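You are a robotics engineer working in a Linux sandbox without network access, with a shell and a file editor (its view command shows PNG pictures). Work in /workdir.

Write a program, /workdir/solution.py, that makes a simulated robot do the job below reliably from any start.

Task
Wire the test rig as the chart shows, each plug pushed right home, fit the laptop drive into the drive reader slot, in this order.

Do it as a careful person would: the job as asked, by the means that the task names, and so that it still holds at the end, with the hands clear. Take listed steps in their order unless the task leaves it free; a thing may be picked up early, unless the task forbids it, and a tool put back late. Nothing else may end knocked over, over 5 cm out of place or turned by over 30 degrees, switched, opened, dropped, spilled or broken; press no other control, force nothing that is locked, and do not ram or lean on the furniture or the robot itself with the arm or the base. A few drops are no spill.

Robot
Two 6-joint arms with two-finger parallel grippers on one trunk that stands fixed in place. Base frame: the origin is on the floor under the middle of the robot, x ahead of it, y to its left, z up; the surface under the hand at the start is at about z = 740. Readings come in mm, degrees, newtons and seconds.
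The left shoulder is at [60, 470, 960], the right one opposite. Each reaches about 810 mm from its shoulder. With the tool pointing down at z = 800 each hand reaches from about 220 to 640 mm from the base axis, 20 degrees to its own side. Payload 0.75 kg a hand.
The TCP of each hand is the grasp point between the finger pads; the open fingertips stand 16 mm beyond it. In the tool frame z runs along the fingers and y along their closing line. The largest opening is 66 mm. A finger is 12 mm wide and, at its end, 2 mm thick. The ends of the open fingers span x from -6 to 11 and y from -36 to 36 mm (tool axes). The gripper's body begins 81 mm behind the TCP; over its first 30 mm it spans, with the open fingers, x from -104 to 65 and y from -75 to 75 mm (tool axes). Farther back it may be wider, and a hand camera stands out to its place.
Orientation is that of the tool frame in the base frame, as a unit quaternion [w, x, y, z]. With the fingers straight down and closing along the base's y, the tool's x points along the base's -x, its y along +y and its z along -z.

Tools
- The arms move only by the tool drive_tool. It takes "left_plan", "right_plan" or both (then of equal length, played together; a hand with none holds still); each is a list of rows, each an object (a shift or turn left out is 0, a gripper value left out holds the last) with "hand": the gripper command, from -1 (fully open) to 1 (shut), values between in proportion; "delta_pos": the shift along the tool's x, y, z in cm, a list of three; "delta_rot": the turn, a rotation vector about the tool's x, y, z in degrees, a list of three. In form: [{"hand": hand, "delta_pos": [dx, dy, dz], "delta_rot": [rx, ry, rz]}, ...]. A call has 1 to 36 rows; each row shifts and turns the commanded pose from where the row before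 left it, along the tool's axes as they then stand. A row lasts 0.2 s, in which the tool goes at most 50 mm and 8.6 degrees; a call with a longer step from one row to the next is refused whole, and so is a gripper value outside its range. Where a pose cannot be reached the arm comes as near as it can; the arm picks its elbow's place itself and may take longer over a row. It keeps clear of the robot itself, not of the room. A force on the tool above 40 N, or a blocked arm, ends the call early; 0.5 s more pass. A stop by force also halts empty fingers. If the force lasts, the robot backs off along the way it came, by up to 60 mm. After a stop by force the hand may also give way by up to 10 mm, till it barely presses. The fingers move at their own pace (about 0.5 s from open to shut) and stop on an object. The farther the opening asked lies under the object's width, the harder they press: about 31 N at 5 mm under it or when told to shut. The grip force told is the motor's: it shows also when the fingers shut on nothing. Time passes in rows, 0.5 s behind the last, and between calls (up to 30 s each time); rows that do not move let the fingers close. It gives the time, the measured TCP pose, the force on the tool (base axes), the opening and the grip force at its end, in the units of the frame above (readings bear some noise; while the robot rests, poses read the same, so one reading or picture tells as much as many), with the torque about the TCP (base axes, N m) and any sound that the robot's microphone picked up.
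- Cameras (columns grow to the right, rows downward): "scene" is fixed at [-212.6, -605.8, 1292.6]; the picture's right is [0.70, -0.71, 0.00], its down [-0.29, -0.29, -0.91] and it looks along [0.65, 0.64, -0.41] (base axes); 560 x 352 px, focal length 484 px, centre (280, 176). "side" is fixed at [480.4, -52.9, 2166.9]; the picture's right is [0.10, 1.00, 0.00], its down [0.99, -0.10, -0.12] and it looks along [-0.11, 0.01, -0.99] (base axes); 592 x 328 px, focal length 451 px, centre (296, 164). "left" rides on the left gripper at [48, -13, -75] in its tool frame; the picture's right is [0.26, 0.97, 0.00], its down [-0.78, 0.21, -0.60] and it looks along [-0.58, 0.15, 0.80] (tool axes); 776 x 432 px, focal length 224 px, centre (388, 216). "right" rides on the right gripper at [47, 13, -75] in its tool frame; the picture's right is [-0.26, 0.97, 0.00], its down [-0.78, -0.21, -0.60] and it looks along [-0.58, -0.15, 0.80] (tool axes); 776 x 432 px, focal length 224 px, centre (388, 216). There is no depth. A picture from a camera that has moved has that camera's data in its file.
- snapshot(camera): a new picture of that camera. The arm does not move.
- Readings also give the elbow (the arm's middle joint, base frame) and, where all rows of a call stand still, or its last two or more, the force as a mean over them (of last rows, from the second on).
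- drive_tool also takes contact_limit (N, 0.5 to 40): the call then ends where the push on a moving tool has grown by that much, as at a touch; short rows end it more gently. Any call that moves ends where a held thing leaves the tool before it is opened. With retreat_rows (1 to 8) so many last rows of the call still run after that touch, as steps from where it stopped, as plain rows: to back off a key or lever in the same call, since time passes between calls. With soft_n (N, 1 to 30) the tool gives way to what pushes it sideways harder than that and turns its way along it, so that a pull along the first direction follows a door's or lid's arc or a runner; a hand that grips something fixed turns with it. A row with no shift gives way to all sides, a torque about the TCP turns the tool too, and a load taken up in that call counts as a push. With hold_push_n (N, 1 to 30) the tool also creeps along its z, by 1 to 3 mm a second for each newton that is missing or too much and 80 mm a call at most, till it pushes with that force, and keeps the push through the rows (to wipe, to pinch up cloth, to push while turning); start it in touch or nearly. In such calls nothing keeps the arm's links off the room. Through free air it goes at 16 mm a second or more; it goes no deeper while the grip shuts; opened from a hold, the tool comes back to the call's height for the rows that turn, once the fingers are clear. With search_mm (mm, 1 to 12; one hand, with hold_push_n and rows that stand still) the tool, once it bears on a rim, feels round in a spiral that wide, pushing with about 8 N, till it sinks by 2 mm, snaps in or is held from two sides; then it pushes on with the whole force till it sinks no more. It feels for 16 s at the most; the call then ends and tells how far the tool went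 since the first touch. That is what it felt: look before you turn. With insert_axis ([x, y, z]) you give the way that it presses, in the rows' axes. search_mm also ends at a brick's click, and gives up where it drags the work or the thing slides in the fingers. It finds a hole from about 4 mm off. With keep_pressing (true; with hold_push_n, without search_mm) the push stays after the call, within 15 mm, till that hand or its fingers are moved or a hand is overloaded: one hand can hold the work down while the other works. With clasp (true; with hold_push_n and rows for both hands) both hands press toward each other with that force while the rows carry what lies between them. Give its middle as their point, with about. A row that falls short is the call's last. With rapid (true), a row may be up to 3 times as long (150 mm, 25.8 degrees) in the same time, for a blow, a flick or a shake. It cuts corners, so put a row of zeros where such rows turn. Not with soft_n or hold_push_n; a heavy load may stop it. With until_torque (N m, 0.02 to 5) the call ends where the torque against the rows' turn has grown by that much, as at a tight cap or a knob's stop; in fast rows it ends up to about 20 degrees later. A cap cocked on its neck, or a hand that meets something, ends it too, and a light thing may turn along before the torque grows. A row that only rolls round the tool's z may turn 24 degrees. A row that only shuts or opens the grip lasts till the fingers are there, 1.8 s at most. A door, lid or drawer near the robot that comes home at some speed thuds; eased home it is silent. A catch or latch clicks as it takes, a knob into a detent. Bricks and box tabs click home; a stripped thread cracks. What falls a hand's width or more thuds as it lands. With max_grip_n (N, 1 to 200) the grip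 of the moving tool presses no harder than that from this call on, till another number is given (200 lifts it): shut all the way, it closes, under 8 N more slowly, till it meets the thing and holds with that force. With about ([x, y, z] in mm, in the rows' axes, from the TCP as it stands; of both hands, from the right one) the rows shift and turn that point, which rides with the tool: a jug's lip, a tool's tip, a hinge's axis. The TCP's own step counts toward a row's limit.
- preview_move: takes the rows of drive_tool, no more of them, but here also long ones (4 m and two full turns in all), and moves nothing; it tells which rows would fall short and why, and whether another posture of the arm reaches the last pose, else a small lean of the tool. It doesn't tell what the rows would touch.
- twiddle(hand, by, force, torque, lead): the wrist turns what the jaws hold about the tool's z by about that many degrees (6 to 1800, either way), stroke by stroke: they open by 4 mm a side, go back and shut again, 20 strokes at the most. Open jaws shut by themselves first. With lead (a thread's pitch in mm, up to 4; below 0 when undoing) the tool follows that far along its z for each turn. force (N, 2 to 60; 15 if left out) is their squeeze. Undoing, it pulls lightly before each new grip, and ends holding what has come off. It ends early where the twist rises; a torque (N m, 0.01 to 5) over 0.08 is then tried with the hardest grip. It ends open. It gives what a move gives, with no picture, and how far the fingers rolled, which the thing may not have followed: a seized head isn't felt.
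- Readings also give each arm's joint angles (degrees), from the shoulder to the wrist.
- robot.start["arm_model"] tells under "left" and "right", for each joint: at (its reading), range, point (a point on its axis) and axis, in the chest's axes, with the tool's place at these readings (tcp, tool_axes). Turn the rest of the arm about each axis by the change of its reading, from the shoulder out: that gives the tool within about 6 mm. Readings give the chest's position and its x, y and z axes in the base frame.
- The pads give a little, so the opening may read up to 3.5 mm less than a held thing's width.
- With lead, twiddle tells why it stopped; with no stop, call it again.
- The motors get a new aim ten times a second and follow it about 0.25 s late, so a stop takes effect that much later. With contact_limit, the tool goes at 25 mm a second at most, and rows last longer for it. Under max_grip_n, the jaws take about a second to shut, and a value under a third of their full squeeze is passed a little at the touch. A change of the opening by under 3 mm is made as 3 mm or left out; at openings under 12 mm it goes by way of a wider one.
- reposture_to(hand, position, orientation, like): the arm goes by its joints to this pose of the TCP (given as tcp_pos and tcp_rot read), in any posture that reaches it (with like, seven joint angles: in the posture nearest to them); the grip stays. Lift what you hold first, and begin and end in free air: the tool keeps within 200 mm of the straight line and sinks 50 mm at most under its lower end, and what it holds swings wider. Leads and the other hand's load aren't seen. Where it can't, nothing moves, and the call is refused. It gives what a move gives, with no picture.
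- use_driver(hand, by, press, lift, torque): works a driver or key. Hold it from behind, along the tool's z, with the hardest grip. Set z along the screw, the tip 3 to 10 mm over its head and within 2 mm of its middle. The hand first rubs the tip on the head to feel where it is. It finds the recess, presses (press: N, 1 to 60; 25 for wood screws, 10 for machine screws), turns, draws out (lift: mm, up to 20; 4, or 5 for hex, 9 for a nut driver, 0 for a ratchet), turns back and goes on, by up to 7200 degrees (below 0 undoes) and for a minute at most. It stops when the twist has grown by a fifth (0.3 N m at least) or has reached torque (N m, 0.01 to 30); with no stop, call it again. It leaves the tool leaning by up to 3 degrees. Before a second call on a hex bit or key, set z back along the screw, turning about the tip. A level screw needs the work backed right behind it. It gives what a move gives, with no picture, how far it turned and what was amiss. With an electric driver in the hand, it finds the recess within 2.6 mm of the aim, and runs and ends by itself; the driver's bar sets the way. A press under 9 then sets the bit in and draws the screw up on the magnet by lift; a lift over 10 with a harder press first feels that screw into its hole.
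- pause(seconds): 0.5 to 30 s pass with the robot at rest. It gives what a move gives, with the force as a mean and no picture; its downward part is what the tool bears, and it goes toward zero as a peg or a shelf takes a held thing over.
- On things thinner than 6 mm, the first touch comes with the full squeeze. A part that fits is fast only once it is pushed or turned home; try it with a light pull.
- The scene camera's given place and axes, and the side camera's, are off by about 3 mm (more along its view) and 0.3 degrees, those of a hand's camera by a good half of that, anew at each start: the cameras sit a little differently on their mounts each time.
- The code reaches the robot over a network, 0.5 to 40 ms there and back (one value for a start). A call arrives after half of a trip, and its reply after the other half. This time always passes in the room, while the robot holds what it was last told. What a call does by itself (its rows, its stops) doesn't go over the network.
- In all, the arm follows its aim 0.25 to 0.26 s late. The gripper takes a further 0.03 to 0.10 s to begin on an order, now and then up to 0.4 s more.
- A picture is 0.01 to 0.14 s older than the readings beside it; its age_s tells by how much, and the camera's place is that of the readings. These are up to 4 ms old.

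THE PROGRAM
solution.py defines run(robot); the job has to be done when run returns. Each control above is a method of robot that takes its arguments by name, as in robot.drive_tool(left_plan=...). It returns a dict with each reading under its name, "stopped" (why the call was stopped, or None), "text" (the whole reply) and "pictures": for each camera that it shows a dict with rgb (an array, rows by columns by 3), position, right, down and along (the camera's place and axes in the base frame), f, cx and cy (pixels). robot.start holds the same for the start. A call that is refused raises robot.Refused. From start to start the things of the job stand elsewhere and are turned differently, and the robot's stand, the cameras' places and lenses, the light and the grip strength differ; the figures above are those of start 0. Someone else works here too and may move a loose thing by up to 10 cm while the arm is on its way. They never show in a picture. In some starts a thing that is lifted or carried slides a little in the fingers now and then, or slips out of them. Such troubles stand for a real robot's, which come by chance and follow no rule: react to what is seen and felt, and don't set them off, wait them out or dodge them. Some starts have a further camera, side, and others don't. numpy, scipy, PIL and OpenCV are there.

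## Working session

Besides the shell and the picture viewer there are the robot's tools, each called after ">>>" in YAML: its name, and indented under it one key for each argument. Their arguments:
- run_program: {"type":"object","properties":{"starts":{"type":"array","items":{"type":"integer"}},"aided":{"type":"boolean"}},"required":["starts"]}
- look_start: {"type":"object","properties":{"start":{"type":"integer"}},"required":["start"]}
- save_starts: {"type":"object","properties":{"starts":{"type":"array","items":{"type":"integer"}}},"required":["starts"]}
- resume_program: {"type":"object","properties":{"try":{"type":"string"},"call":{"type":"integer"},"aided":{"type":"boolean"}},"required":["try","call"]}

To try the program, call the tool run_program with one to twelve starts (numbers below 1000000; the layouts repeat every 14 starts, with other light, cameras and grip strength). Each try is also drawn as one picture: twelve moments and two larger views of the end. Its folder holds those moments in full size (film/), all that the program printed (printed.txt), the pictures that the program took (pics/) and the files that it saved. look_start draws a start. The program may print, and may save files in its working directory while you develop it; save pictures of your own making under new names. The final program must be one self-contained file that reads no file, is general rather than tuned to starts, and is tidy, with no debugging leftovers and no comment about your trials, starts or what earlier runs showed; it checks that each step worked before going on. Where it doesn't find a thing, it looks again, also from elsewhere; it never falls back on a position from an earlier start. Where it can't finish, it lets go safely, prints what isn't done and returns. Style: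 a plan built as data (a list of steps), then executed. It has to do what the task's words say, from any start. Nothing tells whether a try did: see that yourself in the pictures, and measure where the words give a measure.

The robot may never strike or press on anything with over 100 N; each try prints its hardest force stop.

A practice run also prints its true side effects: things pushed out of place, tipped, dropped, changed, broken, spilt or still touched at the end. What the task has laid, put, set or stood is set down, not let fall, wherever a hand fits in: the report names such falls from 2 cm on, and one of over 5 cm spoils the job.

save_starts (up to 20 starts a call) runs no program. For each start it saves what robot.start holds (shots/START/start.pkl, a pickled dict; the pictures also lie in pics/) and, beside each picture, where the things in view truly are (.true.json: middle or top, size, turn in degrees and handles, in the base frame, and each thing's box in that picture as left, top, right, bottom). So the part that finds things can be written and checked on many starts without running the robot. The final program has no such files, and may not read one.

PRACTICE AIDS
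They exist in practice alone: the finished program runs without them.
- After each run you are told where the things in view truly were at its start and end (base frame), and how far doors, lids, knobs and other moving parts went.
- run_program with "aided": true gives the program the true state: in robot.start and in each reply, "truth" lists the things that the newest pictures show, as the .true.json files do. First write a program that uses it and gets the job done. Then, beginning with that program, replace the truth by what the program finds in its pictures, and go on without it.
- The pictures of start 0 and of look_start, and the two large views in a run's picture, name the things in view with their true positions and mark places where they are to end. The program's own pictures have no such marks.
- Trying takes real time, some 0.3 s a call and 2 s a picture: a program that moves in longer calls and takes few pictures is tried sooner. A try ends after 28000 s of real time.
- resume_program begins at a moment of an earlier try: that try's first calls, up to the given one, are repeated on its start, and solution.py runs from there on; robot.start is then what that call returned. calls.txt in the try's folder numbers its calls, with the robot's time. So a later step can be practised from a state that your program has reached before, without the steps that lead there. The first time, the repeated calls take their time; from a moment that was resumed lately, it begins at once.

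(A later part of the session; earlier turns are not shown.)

>>> run_program:
  starts: [55,41,57,43,58,60,61,62,63,64,65,66]

```text
start 55: the program ran to its end; ended at 576 s after 345 calls; force stops 0; side effects: none; picture: runs/026_start55/film.png
truly, at the start (base frame, mm): black video lead middle [387.0, 317.0, 743.0]; black plug middle [475.0, 322.0, 745.0], turned -118.0 degrees; black plug middle [432.0, 241.0, 745.0], turned -118.0 degrees; red power lead middle [376.0, 83.0, 743.0]; red plug middle [432.0, 151.0, 746.0], turned -71.0 degrees; red plug middle [462.0, 64.0, 746.0], turned -71.0 degrees; blue usb lead middle [355.0, -5.0, 744.0]; blue plug middle [442.0, 6.0, 746.0], turned -114.0 degrees; blue plug middle [404.0, -80.0, 745.0], turned -116.0 degrees; green network lead middle [389.0, -181.0, 743.0]; green plug middle [477.0, -172.0, 746.0], turned -116.0 degrees; green plug middle [440.0, -256.0, 746.0], turned -115.0 degrees; laptop drive middle [438.0, -402.0, 795.0], turned -145.0 degrees; drive reader slot top [541.0, -195.0, 811.0], turned -90.0 degrees; wiring chart middle [704.0, -78.0, 873.0], turned -88.0 degrees; drive holder middle [438.0, -402.0, 753.0], turned -145.0 degrees
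truly, at the end (base frame, mm): black video lead middle [416.0, 156.0, 771.0]; black plug middle [482.0, 245.0, 779.0], turned -89.0 degrees; black plug middle [482.0, 69.0, 778.0], turned -90.0 degrees; red power lead middle [409.0, 80.0, 768.0]; red plug middle [484.0, 134.0, 778.0], turned -90.0 degrees; red plug middle [484.0, 27.0, 778.0], turned -90.0 degrees; blue usb lead middle [411.0, -126.0, 771.0]; blue plug middle [483.0, -57.0, 778.0], turned -90.0 degrees; blue plug middle [484.0, -195.0, 778.0], turned -90.0 degrees; green network lead middle [422.0, -195.0, 767.0]; green plug middle [487.0, -99.0, 778.0], turned -90.0 degrees; green plug middle [487.0, -291.0, 778.0], turned -90.0 degrees; laptop drive middle [541.0, -195.0, 861.0], turned -91.0 degrees; drive reader slot top [541.0, -195.0, 811.0], turned -90.0 degrees; drive holder middle [438.0, -402.0, 753.0], turned -145.0 degrees; battery shell middle [346.0, -545.0, 747.0], turned -2.0 degrees

start 41: the program ran to its end; ended at 594 s after 359 calls; force stops 2, the hardest at 40 N; side effects: none; picture: runs/026_start41/film.png
truly, at the start (base frame, mm): black video lead middle [387.0, 317.0, 743.0]; black plug middle [475.0, 322.0, 745.0], turned -118.0 degrees; black plug middle [432.0, 241.0, 745.0], turned -118.0 degrees; red power lead middle [376.0, 83.0, 743.0]; red plug middle [432.0, 151.0, 746.0], turned -71.0 degrees; red plug middle [462.0, 64.0, 746.0], turned -71.0 degrees; blue usb lead middle [355.0, -5.0, 744.0]; blue plug middle [442.0, 6.0, 746.0], turned -114.0 degrees; blue plug middle [404.0, -80.0, 745.0], turned -116.0 degrees; green network lead middle [389.0, -181.0, 743.0]; green plug middle [477.0, -172.0, 746.0], turned -116.0 degrees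; green plug middle [440.0, -256.0, 746.0], turned -115.0 degrees; laptop drive middle [438.0, -402.0, 795.0], turned -145.0 degrees; drive reader slot top [541.0, -195.0, 811.0], turned -90.0 degrees; drive holder middle [438.0, -402.0, 753.0], turned -145.0 degrees; wiring chart middle [704.0, -78.0, 873.0], turned -88.0 degrees
truly, at the end (base frame, mm): black video lead middle [416.0, 156.0, 771.0]; black plug middle [482.0, 245.0, 778.0], turned -90.0 degrees; black plug middle [482.0, 69.0, 778.0], turned -90.0 degrees; red power lead middle [409.0, 81.0, 771.0]; red plug middle [484.0, 134.0, 778.0], turned -90.0 degrees; red plug middle [483.0, 27.0, 779.0], turned -91.0 degrees; blue usb lead middle [411.0, -125.0, 770.0]; blue plug middle [484.0, -57.0, 778.0], turned -90.0 degrees; blue plug middle [484.0, -195.0, 778.0], turned -90.0 degrees; green network lead middle [422.0, -195.0, 767.0]; green plug middle [487.0, -99.0, 778.0], turned -90.0 degrees; green plug middle [487.0, -291.0, 778.0], turned -90.0 degrees; laptop drive middle [542.0, -196.0, 861.0], turned -91.0 degrees; drive reader slot top [541.0, -195.0, 811.0], turned -90.0 degrees; drive holder middle [437.0, -402.0, 753.0], turned -145.0 degrees; battery shell middle [346.0, -545.0, 747.0], turned -2.0 degrees

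start 57: the program ran to its end; ended at 592 s after 351 calls; force stops 0; side effects: none; picture: runs/026_start57/film.png
truly, at the start (base frame, mm): black video lead middle [376.0, 249.0, 743.0]; black plug middle [464.0, 254.0, 745.0], turned -118.0 degrees; black plug middle [420.0, 173.0, 745.0], turned -118.0 degrees; red power lead middle [325.0, 9.0, 743.0]; red plug middle [387.0, 71.0, 746.0], turned -76.0 degrees; red plug middle [409.0, -18.0, 746.0], turned -76.0 degrees; blue usb lead middle [378.0, -242.0, 743.0]; blue plug middle [427.0, -170.0, 745.0], turned -66.0 degrees; blue plug middle [465.0, -254.0, 745.0], turned -66.0 degrees; green network lead middle [317.0, -312.0, 743.0]; green plug middle [396.0, -269.0, 747.0], turned -92.0 degrees; green plug middle [393.0, -361.0, 746.0], turned -92.0 degrees; laptop drive middle [401.0, -512.0, 795.0], turned -142.0 degrees; drive reader slot top [542.0, -295.0, 811.0], turned -90.0 degrees; drive holder middle [401.0, -512.0, 753.0], turned -142.0 degrees
truly, at the end (base frame, mm): black video lead middle [416.0, 56.0, 770.0]; black plug middle [483.0, 145.0, 778.0], turned -90.0 degrees; black plug middle [482.0, -31.0, 778.0], turned -90.0 degrees; red power lead middle [409.0, -20.0, 768.0]; red plug middle [484.0, 34.0, 777.0], turned -90.0 degrees; red plug middle [484.0, -73.0, 778.0], turned -90.0 degrees; blue usb lead middle [412.0, -226.0, 767.0]; blue plug middle [484.0, -157.0, 778.0], turned -90.0 degrees; blue plug middle [484.0, -295.0, 778.0], turned -90.0 degrees; green network lead middle [421.0, -295.0, 770.0]; green plug middle [486.0, -199.0, 778.0], turned -90.0 degrees; green plug middle [487.0, -391.0, 778.0], turned -90.0 degrees; laptop drive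 middle [542.0, -295.0, 861.0], turned -90.0 degrees; drive reader slot top [542.0, -295.0, 811.0], turned -90.0 degrees; drive holder middle [401.0, -512.0, 753.0], turned -142.0 degrees; caddy middle [417.0, 525.0, 755.0], turned -90.0 degrees

start 43: the program ran to its end; ended at 587 s after 356 calls; force stops 0; side effects: none; picture: runs/026_start43/film.png
truly, at the start (base frame, mm): black video lead middle [376.0, 249.0, 743.0]; black plug middle [464.0, 254.0, 745.0], turned -118.0 degrees; black plug middle [420.0, 173.0, 745.0], turned -118.0 degrees; red power lead middle [325.0, 9.0, 743.0]; red plug middle [387.0, 71.0, 746.0], turned -76.0 degrees; red plug middle [409.0, -18.0, 746.0], turned -76.0 degrees; blue usb lead middle [378.0, -242.0, 743.0]; blue plug middle [427.0, -170.0, 745.0], turned -66.0 degrees; blue plug middle [465.0, -253.0, 745.0], turned -66.0 degrees; green network lead middle [318.0, -312.0, 743.0]; green plug middle [396.0, -269.0, 747.0], turned -92.0 degrees; green plug middle [393.0, -361.0, 746.0], turned -92.0 degrees; laptop drive middle [402.0, -512.0, 795.0], turned -142.0 degrees; drive reader slot top [542.0, -295.0, 811.0], turned -90.0 degrees; wiring chart middle [724.0, -162.0, 873.0], turned -87.0 degrees; drive holder middle [402.0, -512.0, 753.0], turned -142.0 degrees
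truly, at the end (base frame, mm): black video lead middle [416.0, 56.0, 771.0]; black plug middle [482.0, 145.0, 778.0], turned -90.0 degrees; black plug middle [482.0, -31.0, 778.0], turned -90.0 degrees; red power lead middle [409.0, -19.0, 769.0]; red plug middle [484.0, 34.0, 778.0], turned -90.0 degrees; red plug middle [484.0, -73.0, 778.0], turned -91.0 degrees; blue usb lead middle [412.0, -226.0, 766.0]; blue plug middle [484.0, -157.0, 778.0], turned -90.0 degrees; blue plug middle [484.0, -295.0, 778.0], turned -90.0 degrees; green network lead middle [421.0, -294.0, 770.0]; green plug middle [487.0, -199.0, 778.0], turned -90.0 degrees; green plug middle [487.0, -391.0, 778.0], turned -90.0 degrees; laptop drive middle [542.0, -295.0, 861.0], turned -90.0 degrees; drive reader slot top [542.0, -295.0, 811.0], turned -90.0 degrees; drive holder middle [401.0, -512.0, 753.0], turned -142.0 degrees; caddy middle [417.0, 525.0, 755.0], turned -90.0 degrees

start 58: the program ran to its end; ended at 537 s after 321 calls; force stops 0; side effects: none; picture: runs/026_start58/film.png
truly, at the start (base frame, mm): black video lead middle [379.0, 286.0, 743.0]; black plug middle [448.0, 340.0, 745.0], turned -84.0 degrees; black plug middle [458.0, 248.0, 745.0], turned -84.0 degrees; red power lead middle [381.0, 35.0, 743.0]; red plug middle [427.0, 110.0, 746.0], turned -63.0 degrees; red plug middle [469.0, 28.0, 746.0], turned -63.0 degrees; blue usb lead middle [341.0, -48.0, 743.0]; blue plug middle [402.0, 15.0, 745.0], turned -76.0 degrees; blue plug middle [425.0, -74.0, 745.0], turned -76.0 degrees; green network lead middle [379.0, -253.0, 743.0]; green plug middle [445.0, -193.0, 746.0], turned -78.0 degrees; green plug middle [464.0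, -283.0, 746.0], turned -78.0 degrees; laptop drive middle [454.0, -381.0, 795.0], turned -90.0 degrees; drive reader slot top [541.0, -195.0, 811.0], turned -90.0 degrees; drive holder middle [454.0, -381.0, 753.0], turned -90.0 degrees; wiring chart middle [709.0, -5.0, 873.0], turned -83.0 degrees
truly, at the end (base frame, mm): black video lead middle [416.0, 156.0, 770.0]; black plug middle [483.0, 245.0, 778.0], turned -90.0 degrees; black plug middle [483.0, 69.0, 778.0], turned -90.0 degrees; red power lead middle [409.0, 81.0, 768.0]; red plug middle [484.0, 134.0, 778.0], turned -90.0 degrees; red plug middle [484.0, 27.0, 778.0], turned -91.0 degrees; blue usb lead middle [412.0, -127.0, 769.0]; blue plug middle [484.0, -57.0, 778.0], turned -90.0 degrees; blue plug middle [483.0, -195.0, 778.0], turned -90.0 degrees; green network lead middle [422.0, -195.0, 766.0]; green plug middle [486.0, -99.0, 778.0], turned -90.0 degrees; green plug middle [487.0, -291.0, 778.0], turned -90.0 degrees; laptop drive middle [541.0, -196.0, 861.0], turned -91.0 degrees; drive reader slot top [541.0, -195.0, 811.0], turned -90.0 degrees; drive holder middle [452.0, -381.0, 753.0], turned -91.0 degrees; battery shell middle [346.0, -545.0, 747.0], turned -2.0 degrees

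start 60: the program ran to its end; ended at 584 s after 349 calls; force stops 0; side effects: none; picture: runs/026_start60/film.png
truly, at the start (base frame, mm): black video lead middle [329.0, 288.0, 743.0]; black plug middle [411.0, 319.0, 745.0], turned -101.0 degrees; black plug middle [393.0, 229.0, 745.0], turned -101.0 degrees; red power lead middle [351.0, 98.0, 743.0]; red plug middle [428.0, 142.0, 746.0], turned -92.0 degrees; red plug middle [425.0, 50.0, 746.0], turned -92.0 degrees; blue usb lead middle [366.0, -73.0, 743.0]; blue plug middle [439.0, -22.0, 745.0], turned -87.0 degrees; blue plug middle [444.0, -114.0, 745.0], turned -87.0 degrees; green network lead middle [345.0, -213.0, 743.0]; green plug middle [435.0, -212.0, 746.0], turned -120.0 degrees; green plug middle [388.0, -291.0, 746.0], turned -120.0 degrees; laptop drive middle [435.0, -405.0, 795.0], turned -126.0 degrees; drive reader slot top [541.0, -195.0, 811.0], turned -90.0 degrees; drive holder middle [435.0, -405.0, 753.0], turned -126.0 degrees; battery shell middle [346.0, -545.0, 747.0], turned -2.0 degrees
truly, at the end (base frame, mm): black video lead middle [416.0, 155.0, 770.0]; black plug middle [483.0, 245.0, 778.0], turned -90.0 degrees; black plug middle [483.0, 69.0, 778.0], turned -90.0 degrees; red power lead middle [410.0, 80.0, 767.0]; red plug middle [484.0, 134.0, 778.0], turned -90.0 degrees; red plug middle [484.0, 27.0, 777.0], turned -90.0 degrees; blue usb lead middle [415.0, -130.0, 769.0]; blue plug middle [484.0, -57.0, 778.0], turned -90.0 degrees; blue plug middle [483.0, -195.0, 778.0], turned -90.0 degrees; green network lead middle [419.0, -191.0, 769.0]; green plug middle [487.0, -99.0, 778.0], turned -90.0 degrees; green plug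 middle [487.0, -291.0, 778.0], turned -90.0 degrees; laptop drive middle [541.0, -195.0, 861.0], turned -91.0 degrees; drive reader slot top [541.0, -195.0, 811.0], turned -90.0 degrees; drive holder middle [435.0, -405.0, 753.0], turned -127.0 degrees; battery shell middle [346.0, -545.0, 747.0], turned -2.0 degrees

start 61: the program ran to its end; ended at 543 s after 330 calls; force stops 1, the hardest at 40 N; side effects: none; picture: runs/026_start61/film.png
truly, at the start (base frame, mm): black video lead middle [387.0, 192.0, 743.0]; black plug middle [453.0, 249.0, 745.0], turned -81.0 degrees; black plug middle [468.0, 158.0, 745.0], turned -81.0 degrees; red power lead middle [304.0, 137.0, 742.0]; red plug middle [390.0, 157.0, 746.0], turned -108.0 degrees; red plug middle [362.0, 70.0, 746.0], turned -108.0 degrees; blue usb lead middle [339.0, -50.0, 743.0]; blue plug middle [411.0, 1.0, 745.0], turned -86.0 degrees; blue plug middle [417.0, -91.0, 745.0], turned -86.0 degrees; green network lead middle [332.0, -230.0, 743.0]; green plug middle [380.0, -155.0, 746.0], turned -63.0 degrees; green plug middle [421.0, -237.0, 746.0], turned -63.0 degrees; laptop drive middle [421.0, -399.0, 795.0], turned -125.0 degrees; drive reader slot top [541.0, -195.0, 811.0], turned -90.0 degrees; drive holder middle [421.0, -399.0, 753.0], turned -125.0 degrees
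truly, at the end (base frame, mm): black video lead middle [416.0, 156.0, 768.0]; black plug middle [482.0, 245.0, 778.0], turned -90.0 degrees; black plug middle [482.0, 69.0, 778.0], turned -90.0 degrees; red power lead middle [409.0, 80.0, 771.0]; red plug middle [484.0, 134.0, 778.0], turned -90.0 degrees; red plug middle [484.0, 27.0, 778.0], turned -90.0 degrees; blue usb lead middle [411.0, -126.0, 770.0]; blue plug middle [484.0, -57.0, 778.0], turned -90.0 degrees; blue plug middle [484.0, -195.0, 778.0], turned -90.0 degrees; green network lead middle [421.0, -196.0, 768.0]; green plug middle [487.0, -99.0, 778.0], turned -90.0 degrees; green plug middle [486.0, -291.0, 778.0], turned -91.0 degrees; laptop drive middle [540.0, -196.0, 861.0], turned -90.0 degrees; drive reader slot top [541.0, -195.0, 811.0], turned -90.0 degrees; drive holder middle [420.0, -398.0, 753.0], turned -125.0 degrees; battery shell middle [346.0, -545.0, 747.0], turned -2.0 degrees

start 62: the program ran to its end; ended at 572 s after 345 calls; force stops 3, the hardest at 40 N; side effects: none; picture: runs/026_start62/film.png
truly, at the start (base frame, mm): black video lead middle [354.0, 210.0, 743.0]; black plug middle [409.0, 279.0, 745.0], turned -70.0 degrees; black plug middle [441.0, 193.0, 745.0], turned -70.0 degrees; red power lead middle [401.0, 30.0, 743.0]; red plug middle [478.0, 73.0, 746.0], turned -92.0 degrees; red plug middle [474.0, -19.0, 746.0], turned -92.0 degrees; blue usb lead middle [353.0, 2.0, 744.0]; blue plug middle [439.0, 20.0, 745.0], turned -109.0 degrees; blue plug middle [408.0, -66.0, 745.0], turned -110.0 degrees; green network lead middle [339.0, -220.0, 743.0]; green plug middle [398.0, -152.0, 746.0], turned -72.0 degrees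; green plug middle [427.0, -239.0, 746.0], turned -72.0 degrees; laptop drive middle [428.0, -371.0, 795.0], turned -111.0 degrees; drive reader slot top [541.0, -195.0, 811.0], turned -90.0 degrees; drive holder middle [428.0, -371.0, 753.0], turned -111.0 degrees; wiring chart middle [704.0, 14.0, 873.0], turned -92.0 degrees
truly, at the end (base frame, mm): black video lead middle [416.0, 156.0, 772.0]; black plug middle [482.0, 245.0, 779.0], turned -90.0 degrees; black plug middle [482.0, 69.0, 778.0], turned -90.0 degrees; red power lead middle [409.0, 80.0, 768.0]; red plug middle [484.0, 134.0, 778.0], turned -91.0 degrees; red plug middle [484.0, 27.0, 778.0], turned -90.0 degrees; blue usb lead middle [411.0, -126.0, 769.0]; blue plug middle [484.0, -57.0, 778.0], turned -90.0 degrees; blue plug middle [483.0, -195.0, 778.0], turned -90.0 degrees; green network lead middle [422.0, -197.0, 766.0]; green plug middle [487.0, -99.0, 778.0], turned -90.0 degrees; green plug middle [487.0, -291.0, 778.0], turned -90.0 degrees; laptop drive middle [542.0, -196.0, 861.0], turned -91.0 degrees; drive reader slot top [541.0, -195.0, 811.0], turned -90.0 degrees; drive holder middle [427.0, -371.0, 753.0], turned -110.0 degrees; battery shell middle [346.0, -545.0, 747.0], turned -2.0 degrees

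start 63: the program ran to its end; ended at 575 s after 359 calls; force stops 0; side effects: none; picture: runs/026_start63/film.png
truly, at the start (base frame, mm): black video lead middle [354.0, 203.0, 743.0]; black plug middle [393.0, 282.0, 745.0], turned -58.0 degrees; black plug middle [442.0, 204.0, 745.0], turned -58.0 degrees; red power lead middle [302.0, 106.0, 742.0]; red plug middle [386.0, 129.0, 746.0], turned -106.0 degrees; red plug middle [361.0, 42.0, 746.0], turned -106.0 degrees; blue usb lead middle [376.0, -71.0, 743.0]; blue plug middle [440.0, -12.0, 745.0], turned -79.0 degrees; blue plug middle [458.0, -102.0, 745.0], turned -79.0 degrees; green network lead middle [387.0, -260.0, 743.0]; green plug middle [475.0, -243.0, 746.0], turned -110.0 degrees; green plug middle [444.0, -330.0, 746.0], turned -110.0 degrees; laptop drive middle [430.0, -404.0, 795.0], turned -162.0 degrees; drive reader slot top [541.0, -195.0, 811.0], turned -90.0 degrees; drive holder middle [430.0, -404.0, 753.0], turned -162.0 degrees
truly, at the end (base frame, mm): black video lead middle [416.0, 155.0, 772.0]; black plug middle [482.0, 245.0, 779.0], turned -90.0 degrees; black plug middle [482.0, 70.0, 778.0], turned -91.0 degrees; red power lead middle [409.0, 82.0, 770.0]; red plug middle [484.0, 134.0, 778.0], turned -91.0 degrees; red plug middle [484.0, 27.0, 778.0], turned -91.0 degrees; blue usb lead middle [412.0, -127.0, 768.0]; blue plug middle [484.0, -57.0, 778.0], turned -90.0 degrees; blue plug middle [484.0, -195.0, 778.0], turned -90.0 degrees; green network lead middle [420.0, -194.0, 772.0]; green plug middle [486.0, -99.0, 778.0], turned -89.0 degrees; green plug middle [486.0, -291.0, 778.0], turned -91.0 degrees; laptop drive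 middle [541.0, -195.0, 861.0], turned -91.0 degrees; drive reader slot top [541.0, -195.0, 811.0], turned -90.0 degrees; drive holder middle [430.0, -404.0, 753.0], turned -162.0 degrees; battery shell middle [346.0, -545.0, 747.0], turned -2.0 degrees

start 64: the program ran to its end; ended at 606 s after 376 calls; force stops 2, the hardest at 40 N; side effects: none; picture: runs/026_start64/film.png
truly, at the start (base frame, mm): black video lead middle [352.0, 322.0, 743.0]; black plug middle [436.0, 348.0, 745.0], turned -104.0 degrees; black plug middle [413.0, 259.0, 745.0], turned -104.0 degrees; red power lead middle [351.0, 55.0, 743.0]; red plug middle [419.0, 112.0, 746.0], turned -81.0 degrees; red plug middle [433.0, 21.0, 746.0], turned -81.0 degrees; blue usb lead middle [334.0, -108.0, 744.0]; blue plug middle [419.0, -47.0, 745.0], turned -76.0 degrees; blue plug middle [399.0, -163.0, 749.0], turned -94.0 degrees; green network lead middle [360.0, -187.0, 743.0]; green plug middle [457.0, -187.0, 746.0], turned -117.0 degrees; green plug middle [391.0, -272.0, 746.0], turned -127.0 degrees; laptop drive middle [400.0, -390.0, 795.0], turned -144.0 degrees; drive reader slot top [541.0, -195.0, 811.0], turned -90.0 degrees; drive holder middle [400.0, -390.0, 753.0], turned -144.0 degrees; wiring chart middle [718.0, -38.0, 873.0], turned -91.0 degrees
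truly, at the end (base frame, mm): black video lead middle [416.0, 156.0, 770.0]; black plug middle [483.0, 245.0, 778.0], turned -90.0 degrees; black plug middle [482.0, 70.0, 778.0], turned -91.0 degrees; red power lead middle [409.0, 81.0, 768.0]; red plug middle [484.0, 134.0, 777.0], turned -90.0 degrees; red plug middle [484.0, 27.0, 778.0], turned -90.0 degrees; blue usb lead middle [415.0, -128.0, 769.0]; blue plug middle [484.0, -57.0, 778.0], turned -90.0 degrees; blue plug middle [484.0, -195.0, 778.0], turned -90.0 degrees; green network lead middle [420.0, -191.0, 769.0]; green plug middle [487.0, -99.0, 778.0], turned -90.0 degrees; green plug middle [487.0, -291.0, 778.0], turned -90.0 degrees; laptop drive middle [542.0, -196.0, 861.0], turned -90.0 degrees; drive reader slot top [541.0, -195.0, 811.0], turned -90.0 degrees; drive holder middle [400.0, -390.0, 753.0], turned -144.0 degrees; battery shell middle [346.0, -545.0, 747.0], turned -2.0 degrees

start 65: the program ran to its end; ended at 589 s after 353 calls; force stops 2, the hardest at 40 N; side effects: none; picture: runs/026_start65/film.png
truly, at the start (base frame, mm): black video lead middle [387.0, 153.0, 743.0]; black plug middle [431.0, 230.0, 745.0], turned -61.0 degrees; black plug middle [475.0, 149.0, 745.0], turned -61.0 degrees; red power lead middle [374.0, -48.0, 743.0]; red plug middle [449.0, -1.0, 746.0], turned -89.0 degrees; red plug middle [450.0, -93.0, 746.0], turned -89.0 degrees; blue usb lead middle [369.0, -219.0, 745.0]; blue plug middle [428.0, -142.0, 745.0], turned -75.0 degrees; blue plug middle [452.0, -231.0, 745.0], turned -75.0 degrees; green network lead middle [344.0, -336.0, 743.0]; green plug middle [386.0, -257.0, 746.0], turned -58.0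 degrees; green plug middle [434.0, -335.0, 746.0], turned -58.0 degrees; laptop drive middle [400.0, -434.0, 795.0], turned -132.0 degrees; drive reader slot top [541.0, -245.0, 811.0], turned -90.0 degrees; drive holder middle [400.0, -434.0, 753.0], turned -132.0 degrees; battery shell middle [346.0, -595.0, 747.0], turned -2.0 degrees
truly, at the end (base frame, mm): black video lead middle [415.0, 105.0, 773.0]; black plug middle [482.0, 195.0, 779.0], turned -90.0 degrees; black plug middle [482.0, 19.0, 778.0], turned -90.0 degrees; red power lead middle [410.0, 31.0, 769.0]; red plug middle [484.0, 84.0, 778.0], turned -90.0 degrees; red plug middle [484.0, -23.0, 778.0], turned -90.0 degrees; blue usb lead middle [409.0, -187.0, 771.0]; blue plug middle [483.0, -107.0, 778.0], turned -90.0 degrees; blue plug middle [484.0, -245.0, 778.0], turned -90.0 degrees; green network lead middle [421.0, -245.0, 768.0]; green plug middle [486.0, -149.0, 778.0], turned -90.0 degrees; green plug middle [486.0, -341.0, 778.0], turned -90.0 degrees; laptop drive middle [542.0, -246.0, 861.0], turned -90.0 degrees; drive reader slot top [541.0, -245.0, 811.0], turned -90.0 degrees; drive holder middle [400.0, -434.0, 753.0], turned -132.0 degrees; caddy middle [417.0, 575.0, 755.0], turned -90.0 degrees

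start 66: the program ran to its end; ended at 550 s after 335 calls; force stops 2, the hardest at 40 N; side effects: none; picture: runs/026_start66/film.png
truly, at the start (base frame, mm): black video lead middle [384.0, 248.0, 743.0]; black plug middle [469.0, 267.0, 745.0], turned -109.0 degrees; black plug middle [440.0, 180.0, 745.0], turned -109.0 degrees; red power lead middle [328.0, 80.0, 743.0]; red plug middle [396.0, 135.0, 746.0], turned -83.0 degrees; red plug middle [408.0, 44.0, 746.0], turned -83.0 degrees; blue usb lead middle [395.0, -40.0, 743.0]; blue plug middle [473.0, 2.0, 745.0], turned -93.0 degrees; blue plug middle [467.0, -90.0, 745.0], turned -93.0 degrees; green network lead middle [297.0, -183.0, 742.0]; green plug middle [380.0, -150.0, 746.0], turned -99.0 degrees; green plug middle [366.0, -241.0, 746.0], turned -99.0 degrees; laptop drive middle [437.0, -380.0, 795.0], turned -97.0 degrees; drive reader slot top [542.0, -195.0, 811.0], turned -90.0 degrees; drive holder middle [437.0, -380.0, 753.0], turned -97.0 degrees; wiring chart middle [699.0, -115.0, 873.0], turned -85.0 degrees
truly, at the end (base frame, mm): black video lead middle [416.0, 156.0, 770.0]; black plug middle [482.0, 245.0, 778.0], turned -90.0 degrees; black plug middle [482.0, 69.0, 778.0], turned -90.0 degrees; red power lead middle [409.0, 79.0, 767.0]; red plug middle [484.0, 134.0, 778.0], turned -90.0 degrees; red plug middle [484.0, 27.0, 777.0], turned -90.0 degrees; blue usb lead middle [412.0, -126.0, 770.0]; blue plug middle [484.0, -57.0, 778.0], turned -90.0 degrees; blue plug middle [484.0, -195.0, 778.0], turned -90.0 degrees; green network lead middle [421.0, -196.0, 767.0]; green plug middle [487.0, -99.0, 778.0], turned -90.0 degrees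; green plug middle [486.0, -290.0, 778.0], turned -91.0 degrees; laptop drive middle [541.0, -196.0, 861.0], turned -91.0 degrees; drive reader slot top [542.0, -195.0, 811.0], turned -90.0 degrees; drive holder middle [436.0, -380.0, 753.0], turned -97.0 degrees; battery shell middle [346.0, -545.0, 747.0], turned -2.0 degrees
```

```bash
cd /workdir && ls && wc -l src/* && cat build.py && python sm.py 026 | head -150
```

```text
an1.py
an10.py
an11.py
an12.py
an13.py
an14.py
an15.py
an16.py
an17.py
an18.py
an19.py
an2.py
an20.py
an21.py
an22.py
an23.py
an24.py
an25.py
an26.py
an27.py
an28.py
an29.py
an3.py
an30.py
an31.py
an32.py
an33.py
an34.py
an35.py
an36.py
an37.py
an38.py
an4.py
an40.py
an41.py
an42.py
an43.py
an44.py
an5.py
an6.py
an7.py
an8.py
an9.py
bm1.py
bm2.py
bm3.py
bm4.py
build.py
chk.py
core.py
dat.py
e1.py
e2.py
e3.py
e4.py
e5.py
e6.py
explib.py
fing1.py
fing2.py
fing3.py
hb.py
kin.py
log.txt
mkhb.py
mkink.py
pics
runs
shots
sm.py
solution.py
src
start0
t1.py
tmp
tools.py
vv.py
  192 src/a_base.py
  164 src/b_rig.py
  278 src/c_arm.py
  151 src/d_plug.py
   37 src/e_drive.py
  753 src/f_job.py
   60 src/ink.txt
   30 src/t_exp.txt
    7 src/t_resume.txt
   32 src/x_dbg.txt
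   40 src/y_dbg.txt
 1744 total
import glob,sys
s=''.join(open(f).read() for f in sorted(glob.glob('/workdir/src/[a-y]_*.py'))).replace('@INK@',open('/workdir/src/ink.txt').read())
open('/workdir/core.py','w').write(s)
if len(sys.argv)>1:
    t=(s+''.join(open(f).read() for f in sys.argv[1:])).rstrip()+'\n'
    compile(t,'solution.py','exec'); open('/workdir/solution.py','w').write(t)
##### 026_start41 gre96 blu0 blu0 gre-96 blu138 red222 red329 bla264 bla440 | drive grips 1 lowerings 2 ['[-0.0,-1.9,0.3,-0.1,-0.1,-0.0] 1.00'] ['wired 8 t 594.0']
== blue 0 [-80.9,108.8] -26 t=105 hazard [0.6,0.8] view 18
 grasp right cost -0.1 [-16.1,0.0,14.0] 25 48
 tow right [-120.6,128.6] 4.5 -32 [-30.0,0.0,0.0] to [-107.5,117.9] -14
 down [1.3,1.7,1.6,-0.7,0.2,-0.4] grip 2.5
##### 026_start43 blu138 red222 bla264 bla264 gre96 blu0 gre-96 red329 bla440 | drive grips 1 lowerings 1 ['[0.1,-0.0,0.6,-0.0,-0.1,0.5] 1.00'] ['wired 8 t 586.6']
== black 264 [-63.8,460.1] -28 t=148 hazard [0.0,0.7] view 24
 grasp left cost -0.1 [-16.1,0.0,13.5] 25 48
 grasp left cost 1.2 [-18.8,0.0,13.5] 35 48
 grasp right cost 0.1 [-16.1,0.0,13.5] 25 48
 hand over [-70.0,244.0,5.5]
 above [-0.5,-0.2,0.2,0.4,-0.5,0.0] 0.96
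 near [-0.0,-0.0,-0.3,1.3,-0.1,0.3] 0.83
 down [0.6,0.7,0.1,0.4,0.5,0.0] grip 18.9
##### 026_start55 gre96 blu0 blu0 gre-96 blu138 red222 red329 bla264 bla440 | drive grips 1 lowerings 2 ['[-0.0,-0.7,0.1,-0.0,-0.1,-0.1] 1.00'] ['wired 8 t 575.5']
== blue 0 [-80.8,108.8] -26 t=103 hazard [0.6,0.8] view 18
 grasp right cost -0.1 [-16.1,0.0,14.0] 25 48
 tow right [-120.6,128.5] 4.5 -32 [-30.0,0.0,0.0] to [-107.4,117.9] -14
 down [0.2,0.6,0.4,-0.6,0.3,0.1] grip 2.5
##### 026_start57 blu138 red222 bla264 bla264 gre96 blu0 gre-96 red329 bla440 | drive grips 1 lowerings 1 ['[0.1,-1.1,0.1,-0.1,-0.2,0.6] 1.00'] ['wired 8 t 591.5']
== black 264 [-64.2,459.7] -28 t=155 hazard [0.0,0.7] view 24
 grasp left cost -0.1 [-16.1,0.0,13.5] 25 48
 grasp left cost 1.2 [-18.8,0.0,13.5] 35 48
 grasp right cost 0.1 [-16.1,0.0,13.5] 25 48
 hand over [-70.0,244.0,5.5]
 above [-0.5,0.4,0.3,1.1,-0.1,0.1] 0.93
 near [-0.1,0.4,-0.1,1.2,0.2,0.1] 0.93
 down [1.3,-0.7,-0.1,-0.3,0.3,0.2] grip 18.7
##### 026_start58 gre96 blu0 gre-96 blu138 red329 red222 bla264 bla440 | drive grips 1 lowerings 1 ['[0.1,-2.2,0.1,-0.0,-0.1,0.7] 1.00'] ['wired 8 t 536.6']
##### 026_start60 blu0 gre96 gre96 blu138 gre-96 red222 red329 bla264 bla440 | drive grips 1 lowerings 1 ['[0.0,-1.3,0.2,-0.0,0.0,0.2] 1.00'] ['wired 8 t 583.9']
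== green 96 [-53.5,-22.8] -30 t=106 hazard [1.7,1.8] view 18
 grasp right cost 0.0 [-16.1,0.0,12.5] 25 48
 tow right [-90.3,-1.8] 4.5 -30 [0.0,55.0,0.0] to [-76.3,12.8] -70
 down [-1.2,-0.5,-0.7,-0.9,0.6,0.2] grip 1.9
##### 026_start61 gre-96 blu0 gre96 blu138 red222 bla264 red329 bla440 | drive grips 1 lowerings 1 ['[0.1,-3.1,0.1,-0.0,0.0,0.6] 1.00'] ['wired 8 t 542.6']
##### 026_start62 gre-96 blu0 gre96 red329 bla264 red222 bla440 blu138 | drive grips 1 lowerings 1 ['[-0.0,-1.8,0.2,-0.1,-0.0,0.1] 1.00'] ['wired 8 t 572.0']
== blue 0 [-76.3,123.8] -20 t=103 hazard [0.0,0.6] view 18
 grasp right cost -0.1 [-16.1,0.0,14.0] 25 48
 above [-0.6,-0.3,0.3,0.3,-0.7,-0.4] 1.00
 near [-0.1,-0.7,-0.2,-3.0,-0.8,-0.8] 0.97
 down [1.1,0.7,0.3,-0.3,0.5,0.6] grip 14.8
  hold 1.00 [0.5,-0.2,1.3,-0.0,1.5,-0.9]   hold 1.00 [-0.6,-0.1,0.5,-0.1,0.5,-0.4] 
  at [0.0,0.0] [-2.2,0.1,-0.7] [0.3,2.0,-1.2] [0.7,1.0,-0.3] 0.7/21 0.8/21 1.0/24 NOSNAP
  hold 1.00 [0.4,-0.1,-0.3,-0.1,-0.0,0.2]   hold 1.00 [0.2,0.1,0.1,-0.0,-0.9,0.2] 
  at [0.0,0.0] [-1.4,-0.5,0.2] [0.3,-0.7,0.4] [0.6,0.9,-0.3] 1.7/11 3.3/14 4.6/15 5.9/27 9.9/24 snap
##### 026_start63 blu0 gre96 gre-96 blu138 red222 bla264 red329 bla440 | drive grips 1 lowerings 1 ['[-0.0,-1.8,0.2,-0.0,-0.0,0.1] 1.00'] ['wired 8 t 574.8']
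== green 96 [-12.1,-51.8] -19 t=101 hazard [0.5,0.6] view 19
 grasp right cost 1.0 [-20.1,0.0,12.5] 25 48
 above [-0.0,-0.1,0.6,1.5,-0.7,-0.6] 1.00
 near [0.7,-0.6,0.1,-1.6,-1.4,-1.2] 0.88
 down [-0.3,0.5,0.4,-0.3,0.9,1.0] grip 14.0
  hold 0.93 [-0.1,-0.5,0.5,0.0,3.4,-0.6]  SLID  hold 1.00 [1.5,-0.4,-0.8,0.1,-1.9,0.1]   hold 0.96 [-0.5,-0.1,0.1,0.3,0.4,-0.4] 
  at [96.0,0.0] [-2.0,0.5,0.1] [0.6,-1.7,-0.2] [0.9,-1.0,-0.8] 2.2/13 2.3/21 2.3/20 NOSNAP
  hold 0.98 [-0.6,0.2,0.4,0.0,0.3,0.4]   hold 1.00 [0.6,-0.2,-0.3,0.5,-1.0,-0.1] 
  at [96.0,0.0] [-1.8,0.3,0.0] [0.5,-0.9,0.6] [0.5,-0.9,-0.2] 2.2/16 2.1/12 2.2/21 NOSNAP
  hold 0.95 [0.1,0.0,-0.0,-0.3,0.2,0.1]   hold 0.98 [-0.7,-0.1,0.4,-0.0,-0.3,-0.2] 
  at [96.0,-1.4] [-1.9,1.3,-0.1] [0.2,-0.4,0.3] [2.3,0.6,0.6] 4.4/16 5.5/12 8.3/20 9.9/23 10.9/29 14.4/23 snap
##### 026_start64 blu138 gre96 blu0 gre-96 red329 red222 bla264 bla440 | drive grips 1 lowerings 1 ['[0.0,-1.7,0.3,-0.2,-0.1,0.2] 1.00'] ['wired 8 t 606.1']
== black 264 [-70.0,449.2] -14 t=362 hazard [0.0,0.0] view 49
 grasp left cost 0.0 [-16.1,0.0,13.5] 25 48
 above [-0.4,0.1,0.4,-0.5,0.2,0.0] 1.00
 near [-0.1,0.3,-0.0,1.4,0.0,0.4] 1.00
 down [-0.1,-2.5,0.2,0.2,0.5,-0.2] grip 19.4
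  hold 0.92 [0.7,0.8,1.0,0.8,-1.6,-1.4]   hold 0.90 [0.3,0.3,-0.2,0.2,-0.8,0.1] 
  at [264.0,0.0] [-1.5,-0.8,0.7] [0.8,-2.7,-1.6] [1.5,-0.2,-0.4] 3.3/14 4.0/15 5.1/13 6.8/27 7.1/31 7.5/32 7.7/28 8.2/38 8.4/33 8.5/5 NOSNAP STOP
  hold 0.96 [-0.8,-0.1,-0.1,-1.1,1.8,1.5]   hold 0.98 [0.2,0.4,-0.3,-0.3,-0.4,0.5] 
  at [264.0,0.0] [-1.7,0.9,0.3] [-1.9,1.5,1.7] [1.9,-0.2,0.6] 2.4/19 3.7/18 4.5/24 4.8/37 6.4/34 10.5/21 snap
== black 440 [-94.0,425.1] 54 t=442 hazard [0.0,0.0] view 56
 grasp left cost -0.1 [-16.1,0.0,13.5] 25 48
 above [-0.6,0.1,0.2,-0.8,-0.0,-0.2] 1.00
 near [0.7,0.2,-0.6,1.5,-1.5,0.2] 0.97
 down [-1.0,0.7,-0.0,0.2,0.5,-0.6] grip 19.1
  hold 0.90 [-0.0,1.0,1.4,-0.6,3.6,1.0]  SLID  hold 0.94 [0.1,0.2,0.1,-0.1,-0.0,0.4]   hold 0.96 [0.3,0.2,-0.2,-0.0,-0.5,0.1] 
  at [440.0,0.0] [-1.6,0.1,-1.7] [-0.3,-0.3,0.1] [-0.4,-1.9,-0.3] 1.6/7 1.7/18 1.8/21 NOSNAP
  hold 0.96 [0.0,-0.0,-0.1,0.1,0.0,-0.3]   hold 0.94 [0.2,-0.0,-0.1,0.1,-0.3,-0.0] 
  at [440.0,0.0] [-0.4,-0.3,1.5] [-0.3,-0.5,-0.7] [0.2,-0.3,-0.0] 2.7/8 4.2/17 5.9/18 9.0/19 11.1/26 snap
##### 026_start65 red329 bla264 bla440 red222 blu138 gre96 blu0 gre-96 | drive grips 1 lowerings 1 ['[0.0,-1.1,0.3,-0.2,-0.0,0.3] 1.00'] ['wired 8 t 589.3']
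== green -96 [-55.6,-67.2] -42 t=407 hazard [0.3,0.3] view 52
 grasp right cost -0.2 [-16.1,0.0,12.5] 25 48
 above [-0.2,-0.8,-0.1,0.2,0.3,-1.1] 1.00
 near [0.2,-1.5,-0.4,-3.6,0.0,-2.3] 0.96
 down [0.1,0.1,-0.1,-0.3,0.7,0.3] grip 13.8
  hold 1.00 [0.5,0.1,-0.5,-0.0,0.7,-0.1]   hold 1.00 [-0.2,0.1,0.1,0.0,-0.2,-0.0] 
  at [-96.0,0.0] [-2.6,0.5,-0.4] [0.2,-0.1,0.1] [1.5,0.4,0.6] 3.3/10 5.1/11 7.7/17 9.6/25 10.8/28 11.4/37 13.1/33 13.4/39 13.5/33 13.6/8 NOSNAP STOP
  hold 1.00 [-0.1,-0.1,-0.3,0.0,0.9,-0.3]   hold 1.00 [-0.5,0.1,0.4,0.2,0.1,-0.0] 
  at [-96.0,0.0] [-2.4,0.1,-0.0] [0.4,0.4,-0.2] [2.3,0.5,0.6] 3.7/11 5.6/9 8.3/14 10.3/20 14.3/20 snap
##### 026_start66 gre-96 blu0 gre96 blu138 red222 bla264 red329 bla440 | drive grips 1 lowerings 1 ['[-0.1,-2.2,0.1,-0.0,-0.1,-0.0] 1.00'] ['wired 8 t 550.3']
```

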